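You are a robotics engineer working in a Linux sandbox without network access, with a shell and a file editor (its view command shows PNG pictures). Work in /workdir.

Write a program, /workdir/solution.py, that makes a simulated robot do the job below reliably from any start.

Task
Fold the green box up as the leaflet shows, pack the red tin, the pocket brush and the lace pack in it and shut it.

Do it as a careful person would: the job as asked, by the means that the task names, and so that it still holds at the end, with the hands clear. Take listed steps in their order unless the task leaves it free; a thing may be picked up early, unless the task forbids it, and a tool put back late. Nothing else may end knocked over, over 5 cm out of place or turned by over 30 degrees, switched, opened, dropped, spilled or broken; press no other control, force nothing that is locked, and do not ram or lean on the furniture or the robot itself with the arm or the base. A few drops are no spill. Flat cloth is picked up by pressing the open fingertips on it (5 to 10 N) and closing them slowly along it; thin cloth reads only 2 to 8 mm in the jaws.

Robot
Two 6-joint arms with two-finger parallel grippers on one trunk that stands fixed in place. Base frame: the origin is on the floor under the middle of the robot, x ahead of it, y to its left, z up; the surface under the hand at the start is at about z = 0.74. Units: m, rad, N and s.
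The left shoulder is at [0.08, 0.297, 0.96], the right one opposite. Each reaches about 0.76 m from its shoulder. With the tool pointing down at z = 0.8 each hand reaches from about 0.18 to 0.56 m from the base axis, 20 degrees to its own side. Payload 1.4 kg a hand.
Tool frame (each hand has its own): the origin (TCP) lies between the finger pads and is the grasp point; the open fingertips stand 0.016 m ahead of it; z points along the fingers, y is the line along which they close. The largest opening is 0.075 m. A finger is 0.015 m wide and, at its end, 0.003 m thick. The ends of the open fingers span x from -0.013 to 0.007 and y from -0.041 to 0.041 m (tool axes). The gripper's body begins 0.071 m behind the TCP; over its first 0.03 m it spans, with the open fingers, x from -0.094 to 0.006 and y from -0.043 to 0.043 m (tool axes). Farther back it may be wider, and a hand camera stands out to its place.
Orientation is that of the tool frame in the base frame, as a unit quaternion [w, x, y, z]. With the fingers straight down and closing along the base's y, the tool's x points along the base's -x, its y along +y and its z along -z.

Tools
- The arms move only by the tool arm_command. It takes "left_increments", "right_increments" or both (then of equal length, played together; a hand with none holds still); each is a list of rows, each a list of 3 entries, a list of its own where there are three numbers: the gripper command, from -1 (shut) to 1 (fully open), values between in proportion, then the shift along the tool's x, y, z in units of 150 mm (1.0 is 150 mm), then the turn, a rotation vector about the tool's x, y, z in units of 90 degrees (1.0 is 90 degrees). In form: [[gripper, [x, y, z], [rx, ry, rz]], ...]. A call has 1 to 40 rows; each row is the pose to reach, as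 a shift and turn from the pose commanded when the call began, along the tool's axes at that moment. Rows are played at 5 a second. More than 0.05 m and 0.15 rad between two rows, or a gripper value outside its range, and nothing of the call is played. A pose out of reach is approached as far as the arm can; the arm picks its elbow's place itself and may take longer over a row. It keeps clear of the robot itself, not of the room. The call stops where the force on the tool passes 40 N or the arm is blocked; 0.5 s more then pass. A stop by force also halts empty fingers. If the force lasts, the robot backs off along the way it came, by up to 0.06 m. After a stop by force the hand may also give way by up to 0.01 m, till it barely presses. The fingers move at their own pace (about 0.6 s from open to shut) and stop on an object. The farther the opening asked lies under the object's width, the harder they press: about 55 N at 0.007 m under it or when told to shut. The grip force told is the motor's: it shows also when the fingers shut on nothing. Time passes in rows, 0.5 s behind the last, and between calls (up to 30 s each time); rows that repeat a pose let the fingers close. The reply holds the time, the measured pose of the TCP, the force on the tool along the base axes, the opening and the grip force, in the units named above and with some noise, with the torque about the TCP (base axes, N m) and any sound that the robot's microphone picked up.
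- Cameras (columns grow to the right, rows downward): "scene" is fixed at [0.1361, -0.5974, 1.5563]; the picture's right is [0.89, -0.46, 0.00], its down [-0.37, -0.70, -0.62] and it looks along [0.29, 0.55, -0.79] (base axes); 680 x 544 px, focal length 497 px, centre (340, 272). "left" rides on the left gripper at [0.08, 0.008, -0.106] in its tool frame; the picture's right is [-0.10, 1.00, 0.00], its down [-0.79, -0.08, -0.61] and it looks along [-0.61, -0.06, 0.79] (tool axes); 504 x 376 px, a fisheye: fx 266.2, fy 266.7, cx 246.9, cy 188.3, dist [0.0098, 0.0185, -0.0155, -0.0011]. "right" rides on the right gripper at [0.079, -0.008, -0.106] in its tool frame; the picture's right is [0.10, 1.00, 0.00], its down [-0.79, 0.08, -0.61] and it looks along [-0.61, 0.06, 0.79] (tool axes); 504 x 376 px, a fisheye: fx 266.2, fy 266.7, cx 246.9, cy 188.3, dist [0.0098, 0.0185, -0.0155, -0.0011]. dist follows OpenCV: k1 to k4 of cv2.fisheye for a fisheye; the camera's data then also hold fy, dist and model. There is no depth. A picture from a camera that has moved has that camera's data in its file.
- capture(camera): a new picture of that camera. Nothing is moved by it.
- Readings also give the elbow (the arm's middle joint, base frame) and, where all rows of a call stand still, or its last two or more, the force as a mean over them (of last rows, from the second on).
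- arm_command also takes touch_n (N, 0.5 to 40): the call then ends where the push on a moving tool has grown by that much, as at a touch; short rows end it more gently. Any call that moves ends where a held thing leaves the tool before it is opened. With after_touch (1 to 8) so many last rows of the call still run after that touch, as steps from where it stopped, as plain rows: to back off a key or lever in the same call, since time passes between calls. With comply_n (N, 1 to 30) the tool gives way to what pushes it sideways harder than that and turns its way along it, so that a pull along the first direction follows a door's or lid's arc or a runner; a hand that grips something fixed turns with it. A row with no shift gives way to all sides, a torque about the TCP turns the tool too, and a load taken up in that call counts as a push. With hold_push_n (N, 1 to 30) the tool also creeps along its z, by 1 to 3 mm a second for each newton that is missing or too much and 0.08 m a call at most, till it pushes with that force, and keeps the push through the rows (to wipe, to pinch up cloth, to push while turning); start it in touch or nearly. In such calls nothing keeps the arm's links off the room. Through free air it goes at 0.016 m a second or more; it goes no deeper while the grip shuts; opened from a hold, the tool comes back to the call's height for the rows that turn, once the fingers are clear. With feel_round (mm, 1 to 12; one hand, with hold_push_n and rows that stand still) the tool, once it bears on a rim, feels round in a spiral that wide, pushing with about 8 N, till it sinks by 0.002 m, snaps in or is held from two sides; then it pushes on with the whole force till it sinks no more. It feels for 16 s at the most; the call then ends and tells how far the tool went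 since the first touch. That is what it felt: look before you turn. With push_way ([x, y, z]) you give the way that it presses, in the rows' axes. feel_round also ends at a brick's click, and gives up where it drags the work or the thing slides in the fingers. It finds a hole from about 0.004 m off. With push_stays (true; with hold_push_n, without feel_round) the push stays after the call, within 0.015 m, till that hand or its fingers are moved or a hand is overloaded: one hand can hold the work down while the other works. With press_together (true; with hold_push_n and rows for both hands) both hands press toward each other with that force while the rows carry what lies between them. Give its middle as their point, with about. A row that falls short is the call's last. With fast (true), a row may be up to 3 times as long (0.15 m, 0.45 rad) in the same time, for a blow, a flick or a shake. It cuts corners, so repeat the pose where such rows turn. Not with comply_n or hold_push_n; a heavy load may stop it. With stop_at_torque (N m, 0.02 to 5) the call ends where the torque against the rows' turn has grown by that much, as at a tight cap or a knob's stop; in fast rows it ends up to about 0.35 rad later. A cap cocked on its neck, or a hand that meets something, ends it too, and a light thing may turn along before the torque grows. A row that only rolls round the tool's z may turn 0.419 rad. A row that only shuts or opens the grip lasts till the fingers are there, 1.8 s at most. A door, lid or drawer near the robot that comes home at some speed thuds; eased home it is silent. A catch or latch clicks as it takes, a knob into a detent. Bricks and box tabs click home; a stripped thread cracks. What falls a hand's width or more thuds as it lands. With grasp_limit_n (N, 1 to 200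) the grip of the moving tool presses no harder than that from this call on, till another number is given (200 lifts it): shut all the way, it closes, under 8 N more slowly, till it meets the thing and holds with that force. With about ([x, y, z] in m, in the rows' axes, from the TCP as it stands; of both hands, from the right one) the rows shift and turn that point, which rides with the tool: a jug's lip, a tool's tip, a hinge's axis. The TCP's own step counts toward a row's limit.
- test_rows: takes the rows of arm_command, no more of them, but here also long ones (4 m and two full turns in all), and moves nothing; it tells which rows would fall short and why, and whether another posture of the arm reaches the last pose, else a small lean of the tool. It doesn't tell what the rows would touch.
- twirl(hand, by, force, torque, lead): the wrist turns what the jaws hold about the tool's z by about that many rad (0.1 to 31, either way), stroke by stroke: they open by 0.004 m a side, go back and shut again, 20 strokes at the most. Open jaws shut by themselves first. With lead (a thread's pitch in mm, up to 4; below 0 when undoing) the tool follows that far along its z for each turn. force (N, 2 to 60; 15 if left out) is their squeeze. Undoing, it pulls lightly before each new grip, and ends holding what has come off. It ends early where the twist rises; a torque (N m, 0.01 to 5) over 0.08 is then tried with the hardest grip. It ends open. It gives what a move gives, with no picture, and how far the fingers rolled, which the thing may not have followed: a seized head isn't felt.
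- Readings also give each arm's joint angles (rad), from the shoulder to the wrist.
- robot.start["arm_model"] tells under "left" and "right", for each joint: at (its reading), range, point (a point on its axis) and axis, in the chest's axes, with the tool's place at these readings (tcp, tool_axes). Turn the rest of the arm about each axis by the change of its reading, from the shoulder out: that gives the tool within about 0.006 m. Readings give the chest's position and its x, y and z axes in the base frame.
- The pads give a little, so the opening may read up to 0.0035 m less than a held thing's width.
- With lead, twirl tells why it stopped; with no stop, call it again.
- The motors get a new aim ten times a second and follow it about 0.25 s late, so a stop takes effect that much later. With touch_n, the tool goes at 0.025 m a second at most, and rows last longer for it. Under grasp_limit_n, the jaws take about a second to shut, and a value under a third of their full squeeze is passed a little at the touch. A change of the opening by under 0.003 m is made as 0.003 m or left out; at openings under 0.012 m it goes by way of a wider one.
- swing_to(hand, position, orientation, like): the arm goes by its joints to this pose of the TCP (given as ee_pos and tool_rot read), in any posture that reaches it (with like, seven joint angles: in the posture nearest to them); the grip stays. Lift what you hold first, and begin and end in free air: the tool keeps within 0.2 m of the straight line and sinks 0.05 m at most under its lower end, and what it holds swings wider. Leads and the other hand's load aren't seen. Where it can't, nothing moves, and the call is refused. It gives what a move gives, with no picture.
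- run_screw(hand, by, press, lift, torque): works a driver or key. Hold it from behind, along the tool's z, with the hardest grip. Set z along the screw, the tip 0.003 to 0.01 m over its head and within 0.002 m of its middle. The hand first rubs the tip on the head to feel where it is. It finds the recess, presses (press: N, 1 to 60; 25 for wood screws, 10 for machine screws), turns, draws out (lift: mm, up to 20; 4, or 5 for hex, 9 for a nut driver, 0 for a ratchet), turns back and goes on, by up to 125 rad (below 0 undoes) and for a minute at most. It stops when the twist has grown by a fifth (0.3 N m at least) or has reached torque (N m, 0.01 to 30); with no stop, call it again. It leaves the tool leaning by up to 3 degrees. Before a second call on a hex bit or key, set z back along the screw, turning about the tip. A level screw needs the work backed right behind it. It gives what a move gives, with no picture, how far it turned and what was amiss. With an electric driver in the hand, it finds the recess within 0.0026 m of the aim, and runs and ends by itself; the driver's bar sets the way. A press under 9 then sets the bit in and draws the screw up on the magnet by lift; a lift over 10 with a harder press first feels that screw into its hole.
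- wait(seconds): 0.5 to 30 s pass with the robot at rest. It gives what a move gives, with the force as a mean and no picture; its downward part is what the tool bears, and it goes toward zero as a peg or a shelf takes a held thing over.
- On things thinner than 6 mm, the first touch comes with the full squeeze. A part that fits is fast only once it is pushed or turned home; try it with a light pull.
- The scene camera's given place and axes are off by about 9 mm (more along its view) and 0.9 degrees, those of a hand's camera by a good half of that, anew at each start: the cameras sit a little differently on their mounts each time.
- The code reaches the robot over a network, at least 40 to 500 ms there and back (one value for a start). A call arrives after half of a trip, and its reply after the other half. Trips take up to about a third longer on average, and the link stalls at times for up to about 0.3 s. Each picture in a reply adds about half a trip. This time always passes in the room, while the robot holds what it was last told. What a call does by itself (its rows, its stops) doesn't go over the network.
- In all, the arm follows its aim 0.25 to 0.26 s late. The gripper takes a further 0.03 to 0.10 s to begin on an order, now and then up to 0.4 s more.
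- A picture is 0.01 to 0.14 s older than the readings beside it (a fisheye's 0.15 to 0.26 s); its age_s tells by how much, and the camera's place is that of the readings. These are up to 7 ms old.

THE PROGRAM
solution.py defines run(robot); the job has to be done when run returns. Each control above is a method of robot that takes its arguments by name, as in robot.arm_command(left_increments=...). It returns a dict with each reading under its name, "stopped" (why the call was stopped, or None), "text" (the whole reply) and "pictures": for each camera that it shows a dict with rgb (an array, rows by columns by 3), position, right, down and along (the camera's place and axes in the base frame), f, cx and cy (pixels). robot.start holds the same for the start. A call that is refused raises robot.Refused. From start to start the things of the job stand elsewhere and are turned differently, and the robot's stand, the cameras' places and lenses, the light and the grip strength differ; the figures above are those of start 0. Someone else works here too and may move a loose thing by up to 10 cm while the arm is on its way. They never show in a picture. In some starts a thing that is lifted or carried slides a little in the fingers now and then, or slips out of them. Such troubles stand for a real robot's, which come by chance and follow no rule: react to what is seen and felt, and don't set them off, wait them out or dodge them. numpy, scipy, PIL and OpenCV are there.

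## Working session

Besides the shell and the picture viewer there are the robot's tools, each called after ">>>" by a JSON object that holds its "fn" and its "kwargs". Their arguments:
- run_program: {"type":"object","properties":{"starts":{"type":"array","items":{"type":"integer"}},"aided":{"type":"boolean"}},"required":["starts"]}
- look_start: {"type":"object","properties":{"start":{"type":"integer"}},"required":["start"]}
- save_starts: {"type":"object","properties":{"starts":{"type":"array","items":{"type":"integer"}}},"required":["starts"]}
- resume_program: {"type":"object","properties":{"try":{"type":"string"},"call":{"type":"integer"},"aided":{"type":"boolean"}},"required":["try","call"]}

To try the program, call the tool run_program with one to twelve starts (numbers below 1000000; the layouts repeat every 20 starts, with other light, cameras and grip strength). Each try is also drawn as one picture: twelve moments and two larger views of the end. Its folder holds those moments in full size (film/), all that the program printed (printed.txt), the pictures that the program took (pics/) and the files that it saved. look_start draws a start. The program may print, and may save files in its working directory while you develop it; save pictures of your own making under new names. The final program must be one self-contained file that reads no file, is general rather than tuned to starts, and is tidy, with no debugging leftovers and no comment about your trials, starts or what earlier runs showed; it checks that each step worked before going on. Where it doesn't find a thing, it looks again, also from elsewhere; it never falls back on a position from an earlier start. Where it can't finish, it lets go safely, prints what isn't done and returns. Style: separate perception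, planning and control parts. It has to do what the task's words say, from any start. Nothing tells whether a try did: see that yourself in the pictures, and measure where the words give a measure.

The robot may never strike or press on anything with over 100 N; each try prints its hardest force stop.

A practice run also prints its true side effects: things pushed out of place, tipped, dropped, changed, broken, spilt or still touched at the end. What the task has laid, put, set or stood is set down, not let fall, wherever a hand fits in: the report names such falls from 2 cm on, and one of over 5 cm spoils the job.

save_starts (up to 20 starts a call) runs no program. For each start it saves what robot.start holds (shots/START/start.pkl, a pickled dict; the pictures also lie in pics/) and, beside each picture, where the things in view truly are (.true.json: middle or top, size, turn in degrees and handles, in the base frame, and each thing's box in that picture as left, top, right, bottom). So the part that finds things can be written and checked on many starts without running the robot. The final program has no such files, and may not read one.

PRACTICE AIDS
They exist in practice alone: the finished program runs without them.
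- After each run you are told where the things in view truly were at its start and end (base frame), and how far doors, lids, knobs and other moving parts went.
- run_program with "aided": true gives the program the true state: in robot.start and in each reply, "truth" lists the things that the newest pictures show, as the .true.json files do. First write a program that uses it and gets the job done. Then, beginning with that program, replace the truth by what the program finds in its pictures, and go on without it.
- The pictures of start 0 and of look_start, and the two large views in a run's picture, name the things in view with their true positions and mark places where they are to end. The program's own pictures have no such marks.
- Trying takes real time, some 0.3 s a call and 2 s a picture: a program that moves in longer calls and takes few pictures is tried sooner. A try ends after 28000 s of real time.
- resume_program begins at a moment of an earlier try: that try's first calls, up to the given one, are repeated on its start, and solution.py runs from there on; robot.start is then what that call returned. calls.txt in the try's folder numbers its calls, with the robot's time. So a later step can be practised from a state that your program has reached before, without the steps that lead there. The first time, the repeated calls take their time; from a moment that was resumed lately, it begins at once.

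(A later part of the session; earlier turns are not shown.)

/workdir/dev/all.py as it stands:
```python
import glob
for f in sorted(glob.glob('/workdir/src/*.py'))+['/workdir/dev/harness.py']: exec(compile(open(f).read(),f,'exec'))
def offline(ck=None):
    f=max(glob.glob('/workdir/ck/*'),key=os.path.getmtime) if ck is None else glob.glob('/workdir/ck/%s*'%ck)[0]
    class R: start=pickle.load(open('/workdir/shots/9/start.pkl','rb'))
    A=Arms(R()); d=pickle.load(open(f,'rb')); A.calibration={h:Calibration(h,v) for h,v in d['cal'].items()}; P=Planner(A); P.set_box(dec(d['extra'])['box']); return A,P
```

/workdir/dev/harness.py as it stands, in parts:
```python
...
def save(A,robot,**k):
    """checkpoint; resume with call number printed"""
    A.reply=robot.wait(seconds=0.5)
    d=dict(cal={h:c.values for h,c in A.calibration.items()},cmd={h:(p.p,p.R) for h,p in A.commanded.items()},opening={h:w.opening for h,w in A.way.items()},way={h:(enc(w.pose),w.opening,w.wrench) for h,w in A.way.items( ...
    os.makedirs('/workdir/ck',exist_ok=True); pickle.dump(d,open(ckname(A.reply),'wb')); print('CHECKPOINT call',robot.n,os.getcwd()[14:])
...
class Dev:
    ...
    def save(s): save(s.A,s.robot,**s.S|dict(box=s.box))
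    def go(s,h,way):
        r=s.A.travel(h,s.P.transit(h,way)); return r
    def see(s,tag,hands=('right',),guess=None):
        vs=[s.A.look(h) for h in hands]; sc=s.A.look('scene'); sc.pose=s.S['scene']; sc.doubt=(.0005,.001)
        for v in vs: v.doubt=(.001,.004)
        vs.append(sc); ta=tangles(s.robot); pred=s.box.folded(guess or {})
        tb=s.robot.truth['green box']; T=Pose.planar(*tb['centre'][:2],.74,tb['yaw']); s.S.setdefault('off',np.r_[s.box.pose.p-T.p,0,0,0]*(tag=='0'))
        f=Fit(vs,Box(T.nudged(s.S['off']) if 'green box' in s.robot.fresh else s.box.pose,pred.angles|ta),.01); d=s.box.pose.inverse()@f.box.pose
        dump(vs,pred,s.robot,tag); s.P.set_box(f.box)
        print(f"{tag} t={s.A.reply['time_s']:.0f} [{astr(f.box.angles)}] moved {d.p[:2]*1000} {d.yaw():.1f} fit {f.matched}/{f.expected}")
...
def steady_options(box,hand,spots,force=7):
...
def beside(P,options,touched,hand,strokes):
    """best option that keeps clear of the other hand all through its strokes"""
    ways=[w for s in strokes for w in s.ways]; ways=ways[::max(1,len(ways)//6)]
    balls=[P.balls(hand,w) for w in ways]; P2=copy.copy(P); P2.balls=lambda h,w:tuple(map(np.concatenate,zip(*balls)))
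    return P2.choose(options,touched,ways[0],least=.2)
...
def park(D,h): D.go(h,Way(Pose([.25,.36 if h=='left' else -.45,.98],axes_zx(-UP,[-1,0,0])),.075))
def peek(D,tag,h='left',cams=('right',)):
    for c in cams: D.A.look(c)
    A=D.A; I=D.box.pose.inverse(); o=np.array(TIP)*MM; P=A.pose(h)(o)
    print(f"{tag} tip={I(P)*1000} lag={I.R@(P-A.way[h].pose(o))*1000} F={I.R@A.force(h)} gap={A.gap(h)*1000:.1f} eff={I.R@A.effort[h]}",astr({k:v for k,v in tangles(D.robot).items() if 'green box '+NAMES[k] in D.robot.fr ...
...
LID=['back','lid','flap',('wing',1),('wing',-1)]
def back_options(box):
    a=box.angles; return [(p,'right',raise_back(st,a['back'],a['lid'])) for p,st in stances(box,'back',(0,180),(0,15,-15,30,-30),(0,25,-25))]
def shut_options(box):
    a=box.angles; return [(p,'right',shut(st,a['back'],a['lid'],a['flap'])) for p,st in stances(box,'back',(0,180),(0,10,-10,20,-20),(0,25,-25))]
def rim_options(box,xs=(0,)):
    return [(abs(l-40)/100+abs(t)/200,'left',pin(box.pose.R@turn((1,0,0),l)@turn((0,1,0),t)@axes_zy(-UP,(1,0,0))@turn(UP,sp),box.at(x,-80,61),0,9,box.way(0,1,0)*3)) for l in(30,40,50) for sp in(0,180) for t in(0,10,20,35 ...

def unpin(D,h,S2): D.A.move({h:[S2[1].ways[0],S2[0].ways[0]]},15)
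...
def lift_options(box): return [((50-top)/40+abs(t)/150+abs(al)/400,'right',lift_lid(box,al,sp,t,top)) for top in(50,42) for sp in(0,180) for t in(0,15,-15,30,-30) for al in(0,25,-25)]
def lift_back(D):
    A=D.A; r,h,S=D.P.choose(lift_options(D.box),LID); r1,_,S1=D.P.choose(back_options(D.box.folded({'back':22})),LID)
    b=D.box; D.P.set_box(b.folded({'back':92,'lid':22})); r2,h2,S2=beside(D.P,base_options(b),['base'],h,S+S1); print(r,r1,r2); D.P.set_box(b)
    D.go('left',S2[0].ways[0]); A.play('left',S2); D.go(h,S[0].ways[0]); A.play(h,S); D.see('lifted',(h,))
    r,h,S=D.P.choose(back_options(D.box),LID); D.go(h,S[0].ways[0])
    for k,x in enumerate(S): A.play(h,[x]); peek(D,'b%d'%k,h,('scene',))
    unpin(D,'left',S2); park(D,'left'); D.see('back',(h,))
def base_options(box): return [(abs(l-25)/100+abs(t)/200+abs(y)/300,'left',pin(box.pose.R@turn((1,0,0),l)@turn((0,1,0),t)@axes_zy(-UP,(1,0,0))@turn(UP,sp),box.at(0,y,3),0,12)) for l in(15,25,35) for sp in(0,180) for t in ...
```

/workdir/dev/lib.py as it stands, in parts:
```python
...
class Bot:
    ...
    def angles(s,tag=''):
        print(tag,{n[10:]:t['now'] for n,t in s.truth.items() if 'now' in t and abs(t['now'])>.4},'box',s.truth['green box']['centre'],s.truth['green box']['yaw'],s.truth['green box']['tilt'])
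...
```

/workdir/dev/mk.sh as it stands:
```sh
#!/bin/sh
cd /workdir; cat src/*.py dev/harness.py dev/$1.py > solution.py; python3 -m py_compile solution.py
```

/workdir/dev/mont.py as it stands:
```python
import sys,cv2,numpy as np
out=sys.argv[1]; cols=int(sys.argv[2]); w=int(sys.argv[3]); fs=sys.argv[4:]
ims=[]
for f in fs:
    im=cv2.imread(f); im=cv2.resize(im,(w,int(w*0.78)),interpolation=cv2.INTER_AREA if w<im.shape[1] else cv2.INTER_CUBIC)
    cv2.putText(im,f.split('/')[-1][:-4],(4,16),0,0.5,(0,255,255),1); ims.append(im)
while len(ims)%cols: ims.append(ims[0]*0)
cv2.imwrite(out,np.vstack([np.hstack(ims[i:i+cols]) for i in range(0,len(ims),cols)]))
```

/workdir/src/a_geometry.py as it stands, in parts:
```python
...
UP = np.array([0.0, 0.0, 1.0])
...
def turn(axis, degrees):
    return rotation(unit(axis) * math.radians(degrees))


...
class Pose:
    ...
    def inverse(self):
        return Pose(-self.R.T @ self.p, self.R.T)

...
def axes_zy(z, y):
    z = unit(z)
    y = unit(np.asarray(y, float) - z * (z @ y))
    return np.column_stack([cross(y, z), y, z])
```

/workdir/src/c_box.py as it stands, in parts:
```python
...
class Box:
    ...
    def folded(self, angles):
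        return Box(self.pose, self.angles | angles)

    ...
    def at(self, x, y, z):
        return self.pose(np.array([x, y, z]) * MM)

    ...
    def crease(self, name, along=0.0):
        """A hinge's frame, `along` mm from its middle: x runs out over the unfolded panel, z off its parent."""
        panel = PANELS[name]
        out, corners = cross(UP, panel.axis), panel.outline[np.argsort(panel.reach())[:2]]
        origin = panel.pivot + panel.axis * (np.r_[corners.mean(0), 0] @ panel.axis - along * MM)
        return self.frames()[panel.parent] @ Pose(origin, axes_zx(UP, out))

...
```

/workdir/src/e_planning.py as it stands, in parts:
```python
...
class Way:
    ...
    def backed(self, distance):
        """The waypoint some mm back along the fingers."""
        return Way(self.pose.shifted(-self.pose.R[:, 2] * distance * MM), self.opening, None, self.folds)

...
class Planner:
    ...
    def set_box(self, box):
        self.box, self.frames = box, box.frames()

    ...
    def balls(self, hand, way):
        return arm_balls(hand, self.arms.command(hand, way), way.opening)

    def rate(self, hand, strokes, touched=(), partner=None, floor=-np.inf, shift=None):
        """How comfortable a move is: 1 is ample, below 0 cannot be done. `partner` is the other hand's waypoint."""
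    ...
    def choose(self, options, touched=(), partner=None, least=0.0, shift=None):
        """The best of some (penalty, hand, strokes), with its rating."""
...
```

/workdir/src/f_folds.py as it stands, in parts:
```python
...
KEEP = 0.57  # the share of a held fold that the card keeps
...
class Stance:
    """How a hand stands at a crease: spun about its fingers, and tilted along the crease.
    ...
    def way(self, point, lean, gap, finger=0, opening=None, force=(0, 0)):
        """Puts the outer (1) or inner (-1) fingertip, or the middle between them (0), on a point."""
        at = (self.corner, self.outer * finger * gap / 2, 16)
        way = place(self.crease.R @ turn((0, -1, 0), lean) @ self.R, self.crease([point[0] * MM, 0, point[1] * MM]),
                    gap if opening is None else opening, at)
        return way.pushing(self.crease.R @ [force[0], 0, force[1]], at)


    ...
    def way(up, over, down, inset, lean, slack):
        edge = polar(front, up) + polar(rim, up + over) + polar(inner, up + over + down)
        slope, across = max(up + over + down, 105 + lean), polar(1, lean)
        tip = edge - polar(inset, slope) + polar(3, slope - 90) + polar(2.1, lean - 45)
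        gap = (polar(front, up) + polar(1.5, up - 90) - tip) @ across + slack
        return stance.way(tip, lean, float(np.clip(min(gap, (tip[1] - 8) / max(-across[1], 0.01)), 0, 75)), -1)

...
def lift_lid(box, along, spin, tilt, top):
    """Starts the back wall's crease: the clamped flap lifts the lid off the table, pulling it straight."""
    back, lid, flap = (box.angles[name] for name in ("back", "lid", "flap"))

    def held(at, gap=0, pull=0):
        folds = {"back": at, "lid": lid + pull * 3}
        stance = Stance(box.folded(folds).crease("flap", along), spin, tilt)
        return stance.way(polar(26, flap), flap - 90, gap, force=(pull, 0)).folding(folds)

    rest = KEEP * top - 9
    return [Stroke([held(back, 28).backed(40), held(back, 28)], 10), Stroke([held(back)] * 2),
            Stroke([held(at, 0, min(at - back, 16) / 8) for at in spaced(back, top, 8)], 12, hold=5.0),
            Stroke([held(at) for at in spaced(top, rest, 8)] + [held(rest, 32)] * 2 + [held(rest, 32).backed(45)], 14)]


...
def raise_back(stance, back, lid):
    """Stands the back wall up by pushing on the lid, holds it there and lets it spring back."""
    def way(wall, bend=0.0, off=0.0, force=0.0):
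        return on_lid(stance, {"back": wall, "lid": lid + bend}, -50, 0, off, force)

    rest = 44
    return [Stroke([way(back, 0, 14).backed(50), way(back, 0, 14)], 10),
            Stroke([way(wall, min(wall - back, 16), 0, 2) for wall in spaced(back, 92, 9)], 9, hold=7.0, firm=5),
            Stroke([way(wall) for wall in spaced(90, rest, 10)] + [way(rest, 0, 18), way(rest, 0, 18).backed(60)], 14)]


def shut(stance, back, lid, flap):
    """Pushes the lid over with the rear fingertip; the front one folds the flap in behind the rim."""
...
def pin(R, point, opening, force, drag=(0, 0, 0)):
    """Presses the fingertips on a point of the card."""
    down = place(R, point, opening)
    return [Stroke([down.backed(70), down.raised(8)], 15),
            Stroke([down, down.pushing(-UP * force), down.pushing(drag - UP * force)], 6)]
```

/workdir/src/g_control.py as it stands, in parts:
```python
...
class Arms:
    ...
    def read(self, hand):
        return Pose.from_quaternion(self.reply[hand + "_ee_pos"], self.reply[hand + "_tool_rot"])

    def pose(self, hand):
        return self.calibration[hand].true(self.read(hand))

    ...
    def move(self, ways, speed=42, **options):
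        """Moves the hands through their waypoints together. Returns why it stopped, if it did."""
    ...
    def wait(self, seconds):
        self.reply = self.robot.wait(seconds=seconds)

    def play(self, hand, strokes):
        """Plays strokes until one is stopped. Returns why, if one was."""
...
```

View /workdir/v/m.png

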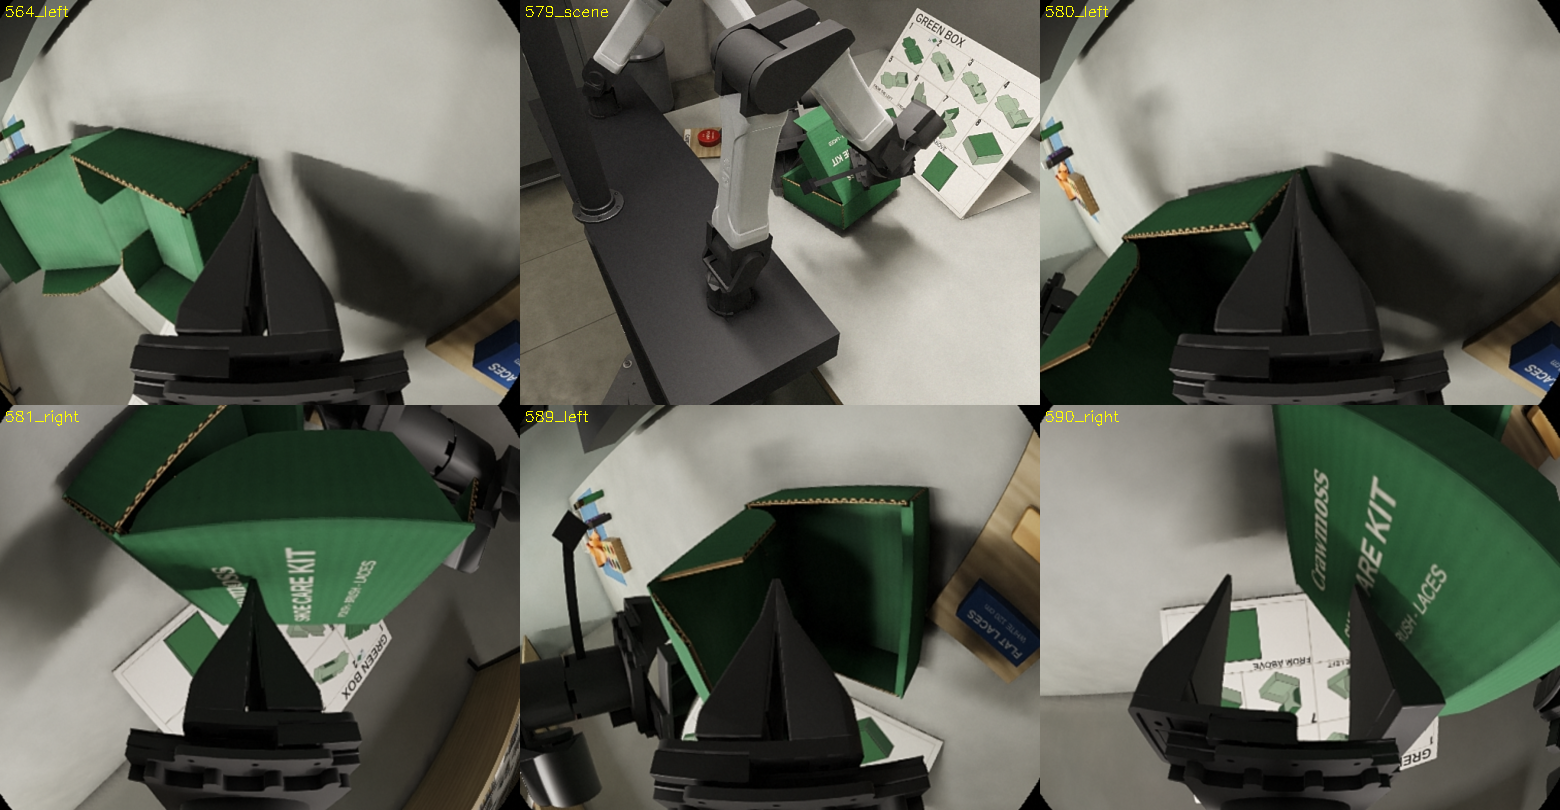

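```bash
cd /workdir
python3 - <<'E'
s=open('src/f_folds.py').read()
s=s.replace("    rest = KEEP * 90\n","    rest = 44\n").replace("rest = KEEP * top - 4","rest = KEEP * top - 9")
open('src/f_folds.py','w').write(s)
s=open('dev/harness.py').read()
s=s.replace("""    r2,h2,S2=beside(D.P,steady_options(D.box,'left',[(0,20),(30,20),(0,0),(30,-10)],12),['base'],h,S+S1); print(r,r1,r2)""",
"""    b=D.box; D.P.set_box(b.folded({'back':92,'lid':22})); r2,h2,S2=beside(D.P,base_options(b),['base'],h,S+S1); print(r,r1,r2); D.P.set_box(b)""")
s=s.replace("def rim_options(box,xs=(78,60)):","def rim_options(box,xs=(0,)):").replace("+(78-x)/200,'left'",",'left'").replace("for sp in(0,90,180,270) for t in(0,20,35) for x in xs","for sp in(0,180) for t in(0,10,20,35) for x in xs")
s+='''def base_options(box): return [(abs(l-25)/100+abs(t)/200+abs(y)/300,'left',pin(box.pose.R@turn((1,0,0),l)@turn((0,1,0),t)@axes_zy(-UP,(1,0,0))@turn(UP,sp),box.at(0,y,3),0,12)) for l in(15,25,35) for sp in(0,180) for t in(0,15,30) for y in(15,0,-15)]
'''
open('dev/harness.py','w').write(s)
E
cat > dev/t3.py <<'E'
exec(open('/workdir/dev/all.py').read())
A,P=offline('971'); I=P.box.pose.inverse(); box=P.box
r,h,S=P.choose(lift_options(box),LID); print(r,S[2].ways[-1].folds)
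r1,h,S1=P.choose(back_options(box.folded({'back':22})),LID); P.set_box(box.folded({'back':92,'lid':22})); r2,_,S2=beside(P,base_options(box),['base'],h,S+S1); print(r1,r2,I(S2[1].ways[0].pose.p)*1000)
P.set_box(box.folded({'back':42,'lid':0})); r,h,S=P.choose(shut_options(P.box),LID+['rim','inner','front'])
P.set_box(box.folded({'back':90,'lid':55})); r2,_,S2=beside(P,rim_options(box),['rim','inner','front',('front ear',1),('front ear',-1)],h,S[:2]); print(r,r2,I(S2[1].ways[0].pose.p)*1000)
E
python3 dev/t3.py
cat > dev/x1.py <<'E'
def run(robot):
    D=Dev(robot); A=D.A
    if D.box.angles['back']<30: lift_back(D); D.save()
    b=D.box; r,h,S=D.P.choose(shut_options(b),LID+['rim','inner','front']); D.P.set_box(b.folded({'back':90,'lid':55}))
    r2,h2,S2=beside(D.P,rim_options(b),['rim','inner','front',('front ear',1),('front ear',-1)],h,S[:2]); print(r,r2); D.P.set_box(b)
    D.go('left',S2[0].ways[0]); A.play('left',S2); D.go(h,S[0].ways[0])
    for k,x in enumerate(S):
        A.play(h,[x])
        if k: peek(D,'s%d'%k,h,('left','right')); tb=D.robot.truth['green box']; print('    box',tb['centre'],tb['yaw'],tb['tilt'])
        if k==1: unpin(D,'left',S2); A.move({'left':[S2[0].ways[0].backed(80)]}); D.save()
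    park(D,'right'); A.wait(10); D.see('end')
E
sh dev/mk.sh x1
```

```text
1.0 {'back': np.float64(50.0), 'lid': 6.0}Traceback (most recent call last):
  File "/workdir/dev/t3.py", line 4, in <module>
    r1,h,S1=P.choose(back_options(box.folded({'back':22})),LID); P.set_box(box.folded({'back':92,'lid':22})); r2,_,S2=beside(P,base_options(box),['base'],h,S+S1); print(r1,r2,I(S2[1].ways[0].pose.p)*1000)
                                                                                                                                                                                 ~~^^^
TypeError: 'NoneType' object is not subscriptable
```

```bash
cd /workdir && cat > dev/t4.py <<'E'
exec(open('/workdir/dev/all.py').read())
A,P=offline('971'); I=P.box.pose.inverse(); box=P.box
r1,h,S1=P.choose(back_options(box.folded({'back':22})),LID)
P.set_box(box.folded({'back':92,'lid':22}))
for y in(15,-5,-25):
 for l in(15,25,35,45):
  print(y,l,[[round(P.rate('left',pin(box.pose.R@turn((1,0,0),l)@turn((0,1,0),t)@axes_zy(-UP,(1,0,0))@turn(UP,sp),box.at(0,y,3),0,12),['base'],S1[1].ways[-1]),1) for t in(0,15,30)] for sp in(0,90,180,270)])
E
python3 dev/t4.py
```

```text
15 15 [[-2.6, -2.2, -1.6], [-2.7, -2.8, -2.7], [-3.2, -2.9, -2.9], [-2.8, -2.2, -1.7]]
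15 25 [[-2.2, -1.6, -1.7], [-2.1, -2.7, -2.9], [-3.0, -2.7, -2.8], [-2.5, -2.0, -1.5]]
15 35 [[-1.0, -1.5, -2.1], [-0.4, -0.5, -0.4], [-3.0, -2.7, -2.8], [-1.5, -0.9, -1.4]]
15 45 [[-1.2, -1.7, -2.2], [-1.5, -1.4, -1.2], [-0.8, -1.0, -1.8], [-1.5, -1.4, -2.1]]
-5 15 [[-2.4, -1.4, -1.6], [-2.4, -2.6, -2.6], [-3.3, -2.9, -2.8], [-2.9, -2.2, -1.7]]
-5 25 [[-1.2, -1.2, -1.6], [-1.1, -1.0, -1.2], [-2.7, -2.5, -2.7], [-1.6, -1.7, -1.2]]
-5 35 [[-1.2, -1.4, -1.7], [-0.5, -0.7, -1.4], [-1.7, -1.9, -2.6], [-1.7, -1.5, -1.5]]
-5 45 [[-1.1, -1.6, -2.1], [-1.1, -1.1, -1.0], [0.0, -0.1, -0.7], [-1.7, -1.1, -2.1]]
-25 15 [[-1.8, -1.0, -1.4], [-1.9, -2.0, -2.1], [-3.2, -2.9, -2.9], [-2.4, -2.3, -1.4]]
-25 25 [[-1.1, -1.2, -1.4], [-0.5, -0.7, -0.7], [-2.6, -2.4, -2.7], [-1.7, -1.1, -1.3]]
-25 35 [[-0.9, -1.2, -1.6], [-1.2, -1.3, -1.2], [-0.2, -0.3, -1.0], [-1.9, -1.2, -1.5]]
-25 45 [[-1.1, -1.5, -2.0], [-1.2, -1.0, -1.3], [-1.1, -1.3, -1.3], [-1.9, -1.2, -2.0]]
```

```bash
cd /workdir && sed -i "s/min(wall - back, 16), 0, 2) for wall in spaced(back, 92, 9)/min(wall - back, 12), 0, 2) for wall in spaced(back, 89, 9)/" src/f_folds.py && cat > dev/t4.py <<'E'
exec(open('/workdir/dev/all.py').read())
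A,P=offline('971'); I=P.box.pose.inverse(); box=P.box
r1,h,S1=P.choose(back_options(box.folded({'back':22})),LID)
P.set_box(box.folded({'back':90,'lid':12}))
for y in(5,-10,-25):
 for l in(18,25,32):
  print(y,l,[[round(P.rate('left',pin(box.pose.R@turn((1,0,0),l)@turn((0,1,0),t)@axes_zy(-UP,(1,0,0))@turn(UP,sp),box.at(0,y,3),0,12),['base'],S1[1].ways[-1]),1) for t in(0,15,30)] for sp in(0,90,180,270)])
print('side pin')
P.set_box(box.folded({'back':90,'lid':55}))
for y in(-20,-40):
 for l in(0,20,35):
  print(y,l,[[round(P.rate('left',pin(box.pose.R@turn((1,0,0),l)@turn((0,1,0),t)@axes_zy(-UP,(1,0,0))@turn(UP,sp),box.at(92,y,59.5),0,10),[('side',1),('wing',1)],S1[1].ways[-1]),1) for t in(20,30,40)] for sp in(0,90,180,270)])
E
python3 dev/t4.py
```

```text
5 18 [[-2.1, -1.7, -1.6], [-0.7, -1.0, -1.1], [-2.5, -2.8, -2.2], [-1.4, -0.9, -1.3]]
5 25 [[-1.6, -1.5, -1.6], [0.3, 0.6, 0.2], [-2.2, -2.5, -1.8], [-1.5, -0.9, -1.0]]
5 32 [[-1.1, -1.4, -1.7], [-0.2, -0.4, -0.8], [-0.5, -0.8, -1.0], [-1.6, -0.9, -1.2]]
-10 18 [[-1.6, -1.5, -1.5], [0.2, 0.3, 0.1], [-2.3, -2.6, -1.8], [-1.5, -1.0, -1.0]]
-10 25 [[-1.3, -1.2, -1.5], [0.3, 0.3, -0.3], [-1.3, -1.5, -1.5], [-1.6, -1.0, -1.0]]
-10 32 [[-1.0, -1.3, -1.6], [-0.4, -0.3, -1.0], [0.7, 0.4, -0.7], [-1.7, -1.4, -1.5]]
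-25 18 [[-1.4, -1.3, -1.4], [0.1, -0.0, 0.0], [-1.8, -2.1, -1.6], [-1.6, -1.1, -1.1]]
-25 25 [[-1.1, -1.2, -1.4], [-0.5, -0.7, -0.7], [0.0, -0.3, -0.6], [-1.7, -1.1, -1.3]]
-25 32 [[-1.0, -1.3, -1.6], [-1.1, -1.3, -1.3], [0.1, 0.0, -0.0], [-1.8, -1.2, -1.2]]
side pin
-20 0 [[-2.0, -2.3, -2.5], [-2.2, -3.7, -4.8], [-0.3, 0.3, -1.8], [-1.4, -2.5, -3.9]]
-20 20 [[-1.8, -2.1, -3.0], [-2.1, -3.6, -4.8], [-0.2, 0.0, -2.3], [-1.2, -3.1, -5.1]]
-20 35 [[-1.9, -2.2, -2.7], [-2.0, -3.6, -4.8], [-0.2, -0.7, -3.0], [-1.8, -3.6, -5.2]]
-40 0 [[-1.9, -2.2, -2.4], [-1.9, -3.4, -4.5], [-0.2, 0.5, -1.7], [-1.1, -2.2, -3.6]]
-40 20 [[-1.7, -2.0, -2.8], [-1.8, -3.4, -4.6], [-0.2, 0.2, -2.1], [-0.9, -3.0, -5.0]]
-40 35 [[-1.8, -2.1, -2.6], [-1.7, -3.4, -4.6], [0.1, -0.5, -2.8], [-1.6, -3.4, -5.0]]
```

```bash
cd /workdir && python3 - <<'E'
s=open('dev/harness.py').read()
a=s.index('def lift_back'); b=s.index('def base_options')
s=s[:a]+'''RIM=['rim','inner','front',('front ear',1),('front ear',-1)]
def pinned(D,S,options,touched,folds):
    b=D.box; D.P.set_box(b.folded(folds)); r2,h2,S2=beside(D.P,options,touched,'right',S); D.P.set_box(b); print('pin %.2f'%r2,end=' ')
    D.go('left',S2[0].ways[0]); D.A.play('left',S2); D.go('right',S[0].ways[0]); return S2
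def lift_back(D):
    A=D.A; r,h,S=D.P.choose(lift_options(D.box),LID); S2=pinned(D,S,base_options(D.box),['base'],{'back':55})
    A.play(h,S); unpin(D,'left',S2); D.see('lifted',(h,))
    r,h,S=D.P.choose(back_options(D.box),LID); S2=pinned(D,S,rim_options(D.box),RIM,{'back':90,'lid':20})
    for k,x in enumerate(S): A.play(h,[x]); peek(D,'b%d'%k,h,('left',))
    unpin(D,'left',S2); park(D,'left'); D.see('back',(h,))
'''+s[b:]
s=s.replace("box.at(x,-80,61),0,9,box.way(0,1,0)*3))","box.at(x,-79,61),0,12,box.way(0,1,0)*4))")
open('dev/harness.py','w').write(s)
E
cat > dev/x1.py <<'E'
def run(robot):
    D=Dev(robot); A=D.A
    if D.box.angles['back']<30: lift_back(D); D.save()
    b=D.box; r,h,S=D.P.choose(shut_options(b),LID+RIM); S2=pinned(D,S[:2],rim_options(b),RIM,{'back':90,'lid':55})
    for k,x in enumerate(S):
        A.play(h,[x])
        if k: peek(D,'s%d'%k,h,('left','right')); tb=D.robot.truth['green box']; print('    box',tb['centre'],tb['yaw'],tb['tilt'])
        if k==1: unpin(D,'left',S2); A.move({'left':[S2[0].ways[0].backed(80)]}); D.save()
    park(D,'right'); A.wait(10); D.see('end')
E
cat > dev/t3.py <<'E'
exec(open('/workdir/dev/all.py').read())
A,P=offline('971'); I=P.box.pose.inverse(); box=P.box
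r,h,S=P.choose(lift_options(box),LID); P.set_box(box.folded({'back':55})); print(r,beside(P,base_options(box),['base'],h,S)[0])
P.set_box(box.folded({'back':18})); r1,h,S1=P.choose(back_options(P.box),LID); P.set_box(box.folded({'back':90,'lid':20})); print(r1,beside(P,rim_options(box),RIM,h,S1)[0])
P.set_box(box.folded({'back':42,'lid':0})); r,h,S=P.choose(shut_options(P.box),LID+RIM)
P.set_box(box.folded({'back':90,'lid':55})); r2,_,S2=beside(P,rim_options(box),RIM,h,S[:2]); print(r,r2)
E
python3 dev/t3.py; sh dev/mk.sh x1
```

```text
1.0 1.0
1.0 1.0
1.0 -inf
```

```bash
cd /workdir && cat > dev/t4.py <<'E'
exec(open('/workdir/dev/all.py').read())
A,P=offline('971'); I=P.box.pose.inverse(); box=P.box
P.set_box(box.folded({'back':42,'lid':0})); r,h,S=P.choose(shut_options(P.box),LID+RIM)
for lid in(40,48,55):
 P.set_box(box.folded({'back':90,'lid':lid}))
 for l in(35,45,55,65):
  print(lid,l,[[round(P.rate('left',pin(box.pose.R@turn((1,0,0),l)@turn((0,1,0),t)@axes_zy(-UP,(1,0,0))@turn(UP,sp),box.at(0,-79,61),0,12,box.way(0,1,0)*4),RIM,S[1].ways[-1]),1) for t in(0,15,30)] for sp in(0,90,180,270)])
E
python3 dev/t4.py
```

```text
40 35 [[-0.1, -0.8, -1.3], [1.0, 1.0, 1.0], [-0.5, -0.9, -1.2], [-2.4, -1.5, -0.9]]
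40 45 [[-0.2, -1.0, -1.6], [1.0, 1.0, 1.0], [0.6, 0.1, -0.8], [-2.5, -1.4, -0.7]]
40 55 [[-0.3, -1.4, -2.1], [1.0, 1.0, 1.0], [1.0, 1.0, 0.7], [-2.6, -1.2, -0.3]]
40 65 [[-0.8, -2.0, -2.6], [1.0, 1.0, 1.0], [1.0, 1.0, 0.8], [-2.4, -0.8, 0.1]]
48 35 [[-0.1, -0.8, -1.3], [1.0, 1.0, 1.0], [-0.4, -0.9, -1.1], [-2.4, -1.5, -0.9]]
48 45 [[-0.2, -1.0, -1.6], [1.0, 1.0, 1.0], [0.1, -0.2, -1.1], [-2.5, -1.4, -0.7]]
48 55 [[-0.3, -1.4, -2.1], [1.0, 1.0, 1.0], [0.8, 0.7, -0.1], [-2.6, -1.2, -0.3]]
48 65 [[-0.8, -2.0, -2.6], [1.0, 1.0, 1.0], [1.0, 1.0, 0.8], [-2.4, -0.8, 0.1]]
55 35 [[-0.1, -0.8, -1.3], [0.2, 0.1, -0.1], [-0.8, -0.7, -1.0], [-2.4, -1.5, -0.9]]
55 45 [[-0.2, -1.0, -1.6], [0.9, 0.8, 0.6], [-0.9, -0.8, -1.0], [-2.5, -1.4, -0.7]]
55 55 [[-0.3, -1.4, -2.1], [1.0, 1.0, 1.0], [-0.2, -0.4, -0.8], [-2.6, -1.2, -0.3]]
55 65 [[-0.8, -2.0, -2.6], [1.0, 1.0, 1.0], [0.7, 0.4, -0.2], [-2.4, -0.8, 0.1]]
```

```bash
cd /workdir && python3 - <<'E'
s=open('dev/harness.py').read()
s=s.replace("for l in(30,40,50) for sp in(0,180) for t in(0,10,20,35) for x in xs","for l in(45,55) for sp in(90,270) for t in(0,10,20,35) for x in xs")
s=s.replace("for l in(15,25,35) for sp in(0,180) for t in(0,15,30) for y in(15,0,-15)","for l in(15,25,35) for sp in(0,90,180) for t in(0,15,30) for y in(15,0,-15)")
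open('dev/harness.py','w').write(s)
E
python3 dev/t3.py; sh dev/mk.sh x1
```

```text
1.0 1.0
1.0 1.0
1.0 1.0
```

>>> {"fn": "resume_program", "kwargs": {"try": "040_start14", "call": 460, "aided": true}}

```text
start 14: the program ran to its end; ended at 1147 s after 90 calls; force stops 0; side effects: none; picture: runs/044_start14/film.png
truly, at the start (base frame, m): green box middle [0.362, -0.159, 0.741], turned 175.0 degrees; red tin middle [0.261, 0.217, 0.757], turned -117.0 degrees; green box inside top [0.362, -0.161, 0.743], turned 175.0 degrees; pocket brush middle [0.337, 0.178, 0.758], turned -117.0 degrees; lace pack middle [0.408, 0.142, 0.756], turned -117.0 degrees; goods board middle [0.328, 0.183, 0.744], turned -117.0 degrees; green box right side middle [0.242, -0.148, 0.741], turned to -0.0 degrees (shut 90.0, open 0.0); green box right front ear middle [0.252, -0.041, 0.741], turned to -0.0 degrees (shut 90.0, open 0.0); green box front wall middle [0.373, -0.049, 0.741], turned to -0.0 degrees (shut 90.0, open 0.0); green box right back ear middle [0.232, -0.255, 0.741], turned to 0.0 degrees (shut 90.0, open 0.0); green box back wall middle [0.352, -0.269, 0.741], turned to -0.0 degrees (shut 90.0, open 0.0); green box wall top middle [0.376, -0.017, 0.741], turned to -0.0 degrees (shut 90.0, open 0.0); green box inner wall middle [0.379, 0.015, 0.741], turned to -0.0 degrees (shut 90.0, open 0.0); green box left side middle [0.482, -0.171, 0.741], turned to 0.0 degrees (shut 90.0, open 0.0); green box left front ear middle [0.492, -0.063, 0.741], turned to -0.0 degrees (shut 90.0, open 0.0); green box left back ear middle [0.472, -0.278, 0.741], turned to 0.0 degrees (shut 90.0, open 0.0)
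truly, at the end (base frame, m): green box middle [0.375, -0.178, 0.741], turned 169.0 degrees; red tin middle [0.261, 0.217, 0.757], turned -117.0 degrees; pocket brush middle [0.337, 0.178, 0.758], turned -117.0 degrees; lace pack middle [0.408, 0.142, 0.756], turned -117.0 degrees; green box wall top middle [0.39, -0.101, 0.799], turned to 94.3 degrees (shut 90.0, open 0.0); green box front wall middle [0.391, -0.098, 0.771], turned to 89.5 degrees (shut 90.0, open 0.0); green box inner wall middle [0.389, -0.105, 0.77], turned to 85.0 degrees (shut 90.0, open 0.0); goods board middle [0.328, 0.183, 0.744], turned -117.0 degrees; green box lid middle [0.356, -0.273, 0.861], turned to 54.4 degrees (shut 90.0, open 0.0); green box lid flap middle [0.363, -0.239, 0.954], turned to 21.8 degrees (shut 90.0, open 0.0); green box right lid wing middle [0.276, -0.235, 0.858], turned to 92.4 degrees (shut 90.0, open 0.0); green box right side middle [0.285, -0.16, 0.771], turned to 89.8 degrees (shut 90.0, open 0.0); green box left side middle [0.465, -0.196, 0.771], turned to 89.8 degrees (shut 90.0, open 0.0); green box left lid wing middle [0.445, -0.268, 0.858], turned to 92.7 degrees (shut 90.0, open 0.0); green box back wall middle [0.355, -0.276, 0.764], turned to 51.1 degrees (shut 90.0, open 0.0); green box right back ear middle [0.298, -0.244, 0.771], turned to 87.1 degrees (shut 90.0, open 0.0)
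truly, parts that move: green box right side turns from 90 (shut) to 0 (open) degrees: -0 at the start, -0 to 89.8 on the way, 89.8 at the end; green box right front ear turns from 90 (shut) to 0 (open) degrees: -0 at the start, -0 to 89.6 on the way, 89.6 at the end; green box front wall turns from 90 (shut) to 0 (open) degrees: -0 at the start, -0 to 90.2 on the way, 89.5 at the end; green box right back ear turns from 90 (shut) to 0 (open) degrees: 0 at the start, 0 to 87.1 on the way, 87.1 at the end; green box back wall turns from 90 (shut) to 0 (open) degrees: -0 at the start, -0 to 90.4 on the way, 51.1 at the end; green box wall top turns from 90 (shut) to 0 (open) degrees: -0 at the start, -0 to 94.4 on the way, 94.3 at the end; green box inner wall turns from 90 (shut) to 0 (open) degrees: -0 at the start, -0 to 85 on the way, 85 at the end; green box left side turns from 90 (shut) to 0 (open) degrees: 0 at the start, 0 to 89.8 on the way, 89.8 at the end
pin 1.00 lifted t=1007 [fr90 ri94 in85 ba17 fl70 s+90 fe+90 be+85 w+92 s-90 fe-90 be-85 w-93] moved [0.4 1.4] -0.3 fit 337/489
pin 1.00 b0 tip=[ -9.1 276.7  19.9] lag=[0.5 2.5 1.1] F=[ 0.4 -0.1  0.9] gap=0.0 eff=[0. 0. 0.] fr90 ri94 in85 ba17 fl70 s+90 be+85 w+92 s-90 be-85 w-93
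b1 tip=[-10.8  70.9 165.1] lag=[-1.2  2.2 -0.7] F=[-1.3  1.9  0.2] gap=0.0 eff=[-0.1  0.5  0.4] fr90 ri94 in85 ba31 fl70 s+90 fe+90 be+86 w+92 s-90 be-86 w-93
b2 tip=[  6.5 268.6 133.4] lag=[ 0.6 -1.2 -0.9] F=[ 0.9 -1.4  0.2] gap=0.0 eff=[0. 0. 0.] fr90 ri94 in85 ba26 li2 fl70 s+90 be+85 w+92 s-90 be-85 w-93
back t=1058 [fr90 ri94 in85 ba27 li2 fl70 s+90 fe+90 be+85 w+92 s-90 fe-90 be-85 w-93] moved [0.1 5.4] 4.5 fit 42/279
CHECKPOINT call 496 044_start14
pin 1.00 s1 tip=[ -9.3  -1.2 127.5] lag=[ 0.1 -0.4  0.4] F=[0.1 1.7 2.6] gap=0.0 eff=[-0.  -1.3  0. ] fr90 ri94 in85 ba90 li54 fl70 s+90 fe+90 w+92 s-90 w-93
    box [0.38, -0.16, 0.742] 168.0 0
CHECKPOINT call 519 044_start14
s2 tip=[-14.4 -47.4 124.1] lag=[-5.  -5.3  5.2] F=[1.5 0.8 0.3] gap=66.6 eff=[-0.2  0.9 -0.2] fr90 ri94 in85 ba90 li61 fl74 s+90 fe+90 w+92 s-90 w-93
    box [0.382, -0.14, 0.741] 168.0 0
s3 tip=[-10.  -34.1 112.9] lag=[-0.6 -0.4  2.4] F=[ 1.1  2.4 -0.4] gap=46.9 eff=[-0.2 -4.   0.8] fr90 ri94 in85 ba90 li65 fl77 s+90 fe+90 w+92 s-90 w-93
    box [0.374, -0.174, 0.741] 169.0 0
s4 tip=[-11.6 -43.2  79.7] lag=[-2.2  0.2  2.9] F=[4.6 5.1 1.6] gap=46.9 eff=[-0.  -3.9 -1.2] fr90 ri94 in85 ba90 li78 fl73 s+90 fe+90 w+92 s-90 w-93
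    box [0.374, -0.175, 0.741] 169.0 0
s5 tip=[ -7.4 -51.3  80.9] lag=[ 2.   4.6 -4.1] F=[-2.  -0.5  2.8] gap=66.0 eff=[0. 0. 0.] fr90 ri94 in85 ba90 li84 fl49 s+90 fe+90 w+92 s-90 w-93
    box [0.373, -0.175, 0.741] 169.0 0
s6 tip=[ -5.1 -53.2  68.9] lag=[ 4.3 12.1 -1.5] F=[ 0.5  1.7 17. ] gap=66.0 eff=[0. 0. 0.] fr90 ri94 in85 ba90 li89 fl-5 s+90 fe+90 w+92 s-90 w-93
    box [0.373, -0.175, 0.741] 169.0 0
s7 tip=[ -9.  -60.8 116.8] lag=[ 0.4  4.5 -3.6] F=[-0.8  0.2 -1.6] gap=66.1 eff=[0. 0. 0.] fr90 ri94 in85 ba86 li74 fl16 s+90 fe+90 w+92 s-90 w-93
    box [0.375, -0.171, 0.742] 169.0 0
end t=1146 [fr90 ri94 in85 ba51 li54 fl22 s+90 fe+90 be+87 w+92 s-90 fe-90 be-90 w-93] moved [ 5.8 22.1] -6.1 fit 263/422
```

```bash
cd /workdir && P=runs/044_start14/pics; ls $P/*.png | xargs -n1 basename | tr '\n' ' '; L=($(ls $P/*_left.png)); R=($(ls $P/*_right.png)); python3 dev/mont.py v/m.png 4 400 ${L[@]:0:4} ${R[@]:2:4} ${L[@]:4:4}
```

```text
535_right.png 536_scene.png 542_left.png 553_left.png 555_left.png 558_right.png 559_scene.png 579_left.png 580_right.png 587_left.png 588_right.png 593_left.png 594_right.png 600_left.png 601_right.png 603_left.png 604_right.png 607_left.png 608_right.png 610_left.png 611_right.png 614_right.png 615_scene.png 
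```

View /workdir/v/m.png

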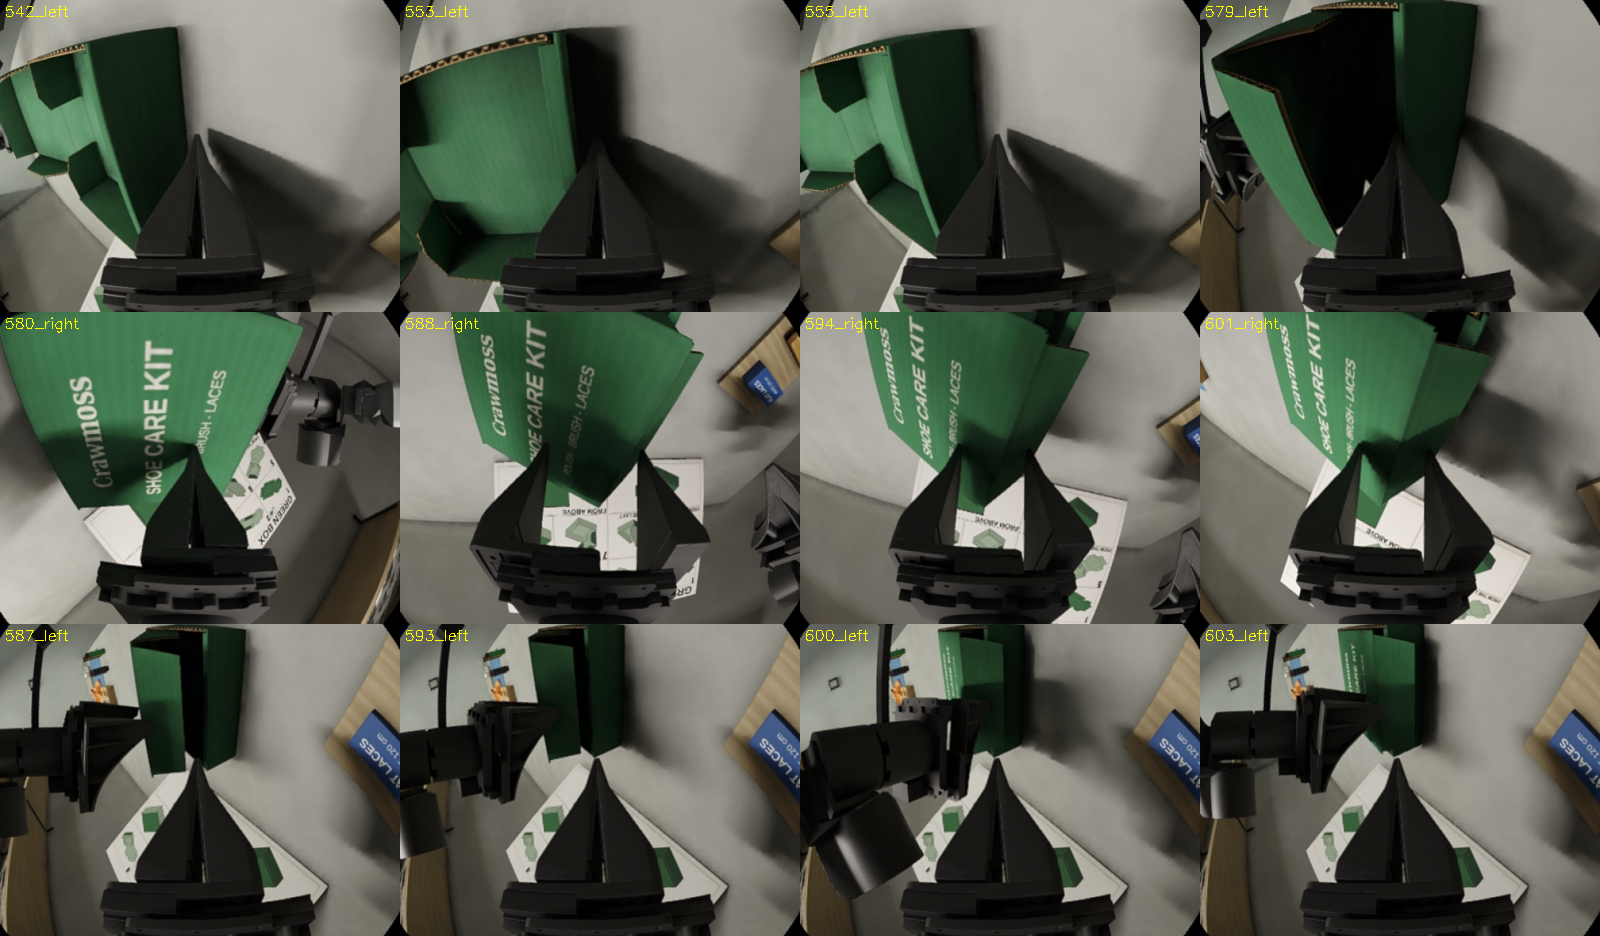

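```bash
cd /workdir
cat > dev/t4.py <<'E'
exec(open('/workdir/dev/all.py').read())
A,P=offline('971'); I=P.box.pose.inverse(); box=P.box.folded({'back':42,'lid':0}); P.set_box(box)
for al,t in((0,20),(25,20),(-25,20),(-45,20),(45,20),(-25,30)):
 P.set_box(box); r,h,S=P.choose([(0,'right',shut(Stance(box.crease('back',al),sp,t),42,0,70)) for sp in(0,180)],LID+RIM)
 if not h: continue
 print('along',al,t,round(r,2),'x',I(S[4].ways[-1].pose.p)[0]*1000,[round(math.degrees(math.asin(-(I.R@s.ways[-1].pose.R)[1,2]))) for s in S])
 ways=[w for s in S[1:5] for w in s.ways[-1:]]; balls=[P.balls('right',w) for w in ways]; P2=copy.copy(P); P2.balls=lambda h,w:tuple(map(np.concatenate,zip(*balls))); P2.set_box(box.folded({'back':90,'lid':55}))
 for x in(-40,0,40):
  print('   ',x,[[round(P2.rate('left',pin(box.pose.R@turn((1,0,0),l)@turn((0,1,0),t)@axes_zy(-UP,(1,0,0))@turn(UP,90),box.at(x,-80,61),0,12)[1:],RIM,S[1].ways[-1]),1) for t in(-15,0,20,40)] for l in(60,70,78)])
E
python3 dev/t4.py
```

```text
along 0 20 1.0 x -1.1055260522906396 [46, 44, 4, -10, -25, 9, 9, 9]
    -40 [[-0.9, -1.1, -1.4, -1.5], [-0.2, -0.2, -0.7, -1.0], [-0.1, 0.3, -0.2, -0.6]]
    0 [[-1.5, -1.1, -1.3, -1.4], [-0.5, -0.5, -0.7, -0.9], [0.2, 0.0, -0.4, -0.7]]
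    40 [[-2.9, -1.0, -0.9, -0.4], [-1.3, -0.4, -0.1, -0.2], [-0.1, -0.0, 0.3, -1.1]]
along 25 20 1.0 x -26.105526052290607 [46, 44, 4, -10, -25, 9, 9, 9]
    -40 [[-1.4, -1.2, -1.4, -1.8], [-0.3, -0.4, -0.8, -1.3], [-0.1, 0.1, -0.4, -0.8]]
    0 [[-2.6, -1.2, -1.1, -0.8], [-1.1, -0.6, -0.6, -0.4], [-0.1, -0.1, -0.1, -0.5]]
    40 [[-2.6, -0.8, 0.2, -0.4], [-0.9, -0.1, 0.9, -0.2], [-0.3, 0.4, 0.3, -1.1]]
along -25 20 1.0 x 23.894473947709326 [46, 44, 4, -10, -25, 9, 9, 9]
    -40 [[-0.3, -0.4, -1.3, -1.8], [-0.2, 0.4, -0.5, -1.2], [-0.1, 1.0, 0.2, -0.6]]
    0 [[-1.1, -1.0, -1.2, -1.9], [-0.4, -0.3, -0.6, -1.3], [0.3, 0.2, -0.1, -0.9]]
    40 [[-2.2, -1.1, -1.0, -1.0], [-0.9, -0.4, -0.5, -0.7], [0.1, 0.0, -0.3, -1.1]]
along -45 20 0.61 x 43.89447394770934 [46, 44, 4, -10, -25, 9, 9, 9]
    -40 [[-0.3, 0.3, -0.8, -2.2], [-0.2, 1.0, 0.1, -0.9], [-0.1, 1.0, 0.7, -0.3]]
    0 [[-0.5, -1.0, -1.3, -1.7], [0.3, -0.1, -0.5, -1.0], [0.6, 0.6, -0.1, -0.6]]
    40 [[-1.4, -1.0, -1.3, -1.3], [-0.5, -0.4, -0.6, -0.8], [0.1, 0.1, -0.3, -1.1]]
along 45 20 1.0 x -46.10552605229062 [46, 44, 4, -10, -25, 9, 9, 9]
    -40 [[-1.8, -1.2, -1.2, -1.3], [-0.5, -0.5, -0.7, -0.8], [-0.1, -0.0, -0.4, -0.7]]
    0 [[-2.9, -1.2, -0.8, 0.4], [-1.3, -0.6, 0.0, 0.3], [-0.3, -0.1, 0.5, -0.5]]
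    40 [[-1.8, -0.5, 1.0, -0.4], [-0.5, 0.4, 1.0, -0.2], [0.0, 1.0, 0.3, -1.1]]
along -25 30 0.58 x 26.937822173508874 [42, 40, 3, -9, -23, 9, 9, 9]
    -40 [[-0.3, 0.3, -1.0, -2.1], [-0.2, 1.0, -0.0, -0.8], [-0.1, 1.0, 0.6, -0.3]]
    0 [[-0.6, -1.0, -1.4, -1.6], [0.4, -0.0, -0.7, -1.1], [0.6, 0.4, -0.2, -0.8]]
    40 [[-1.3, -1.1, -1.2, -1.4], [-0.2, -0.5, -0.7, -0.9], [0.2, -0.2, -0.5, -1.1]]
```

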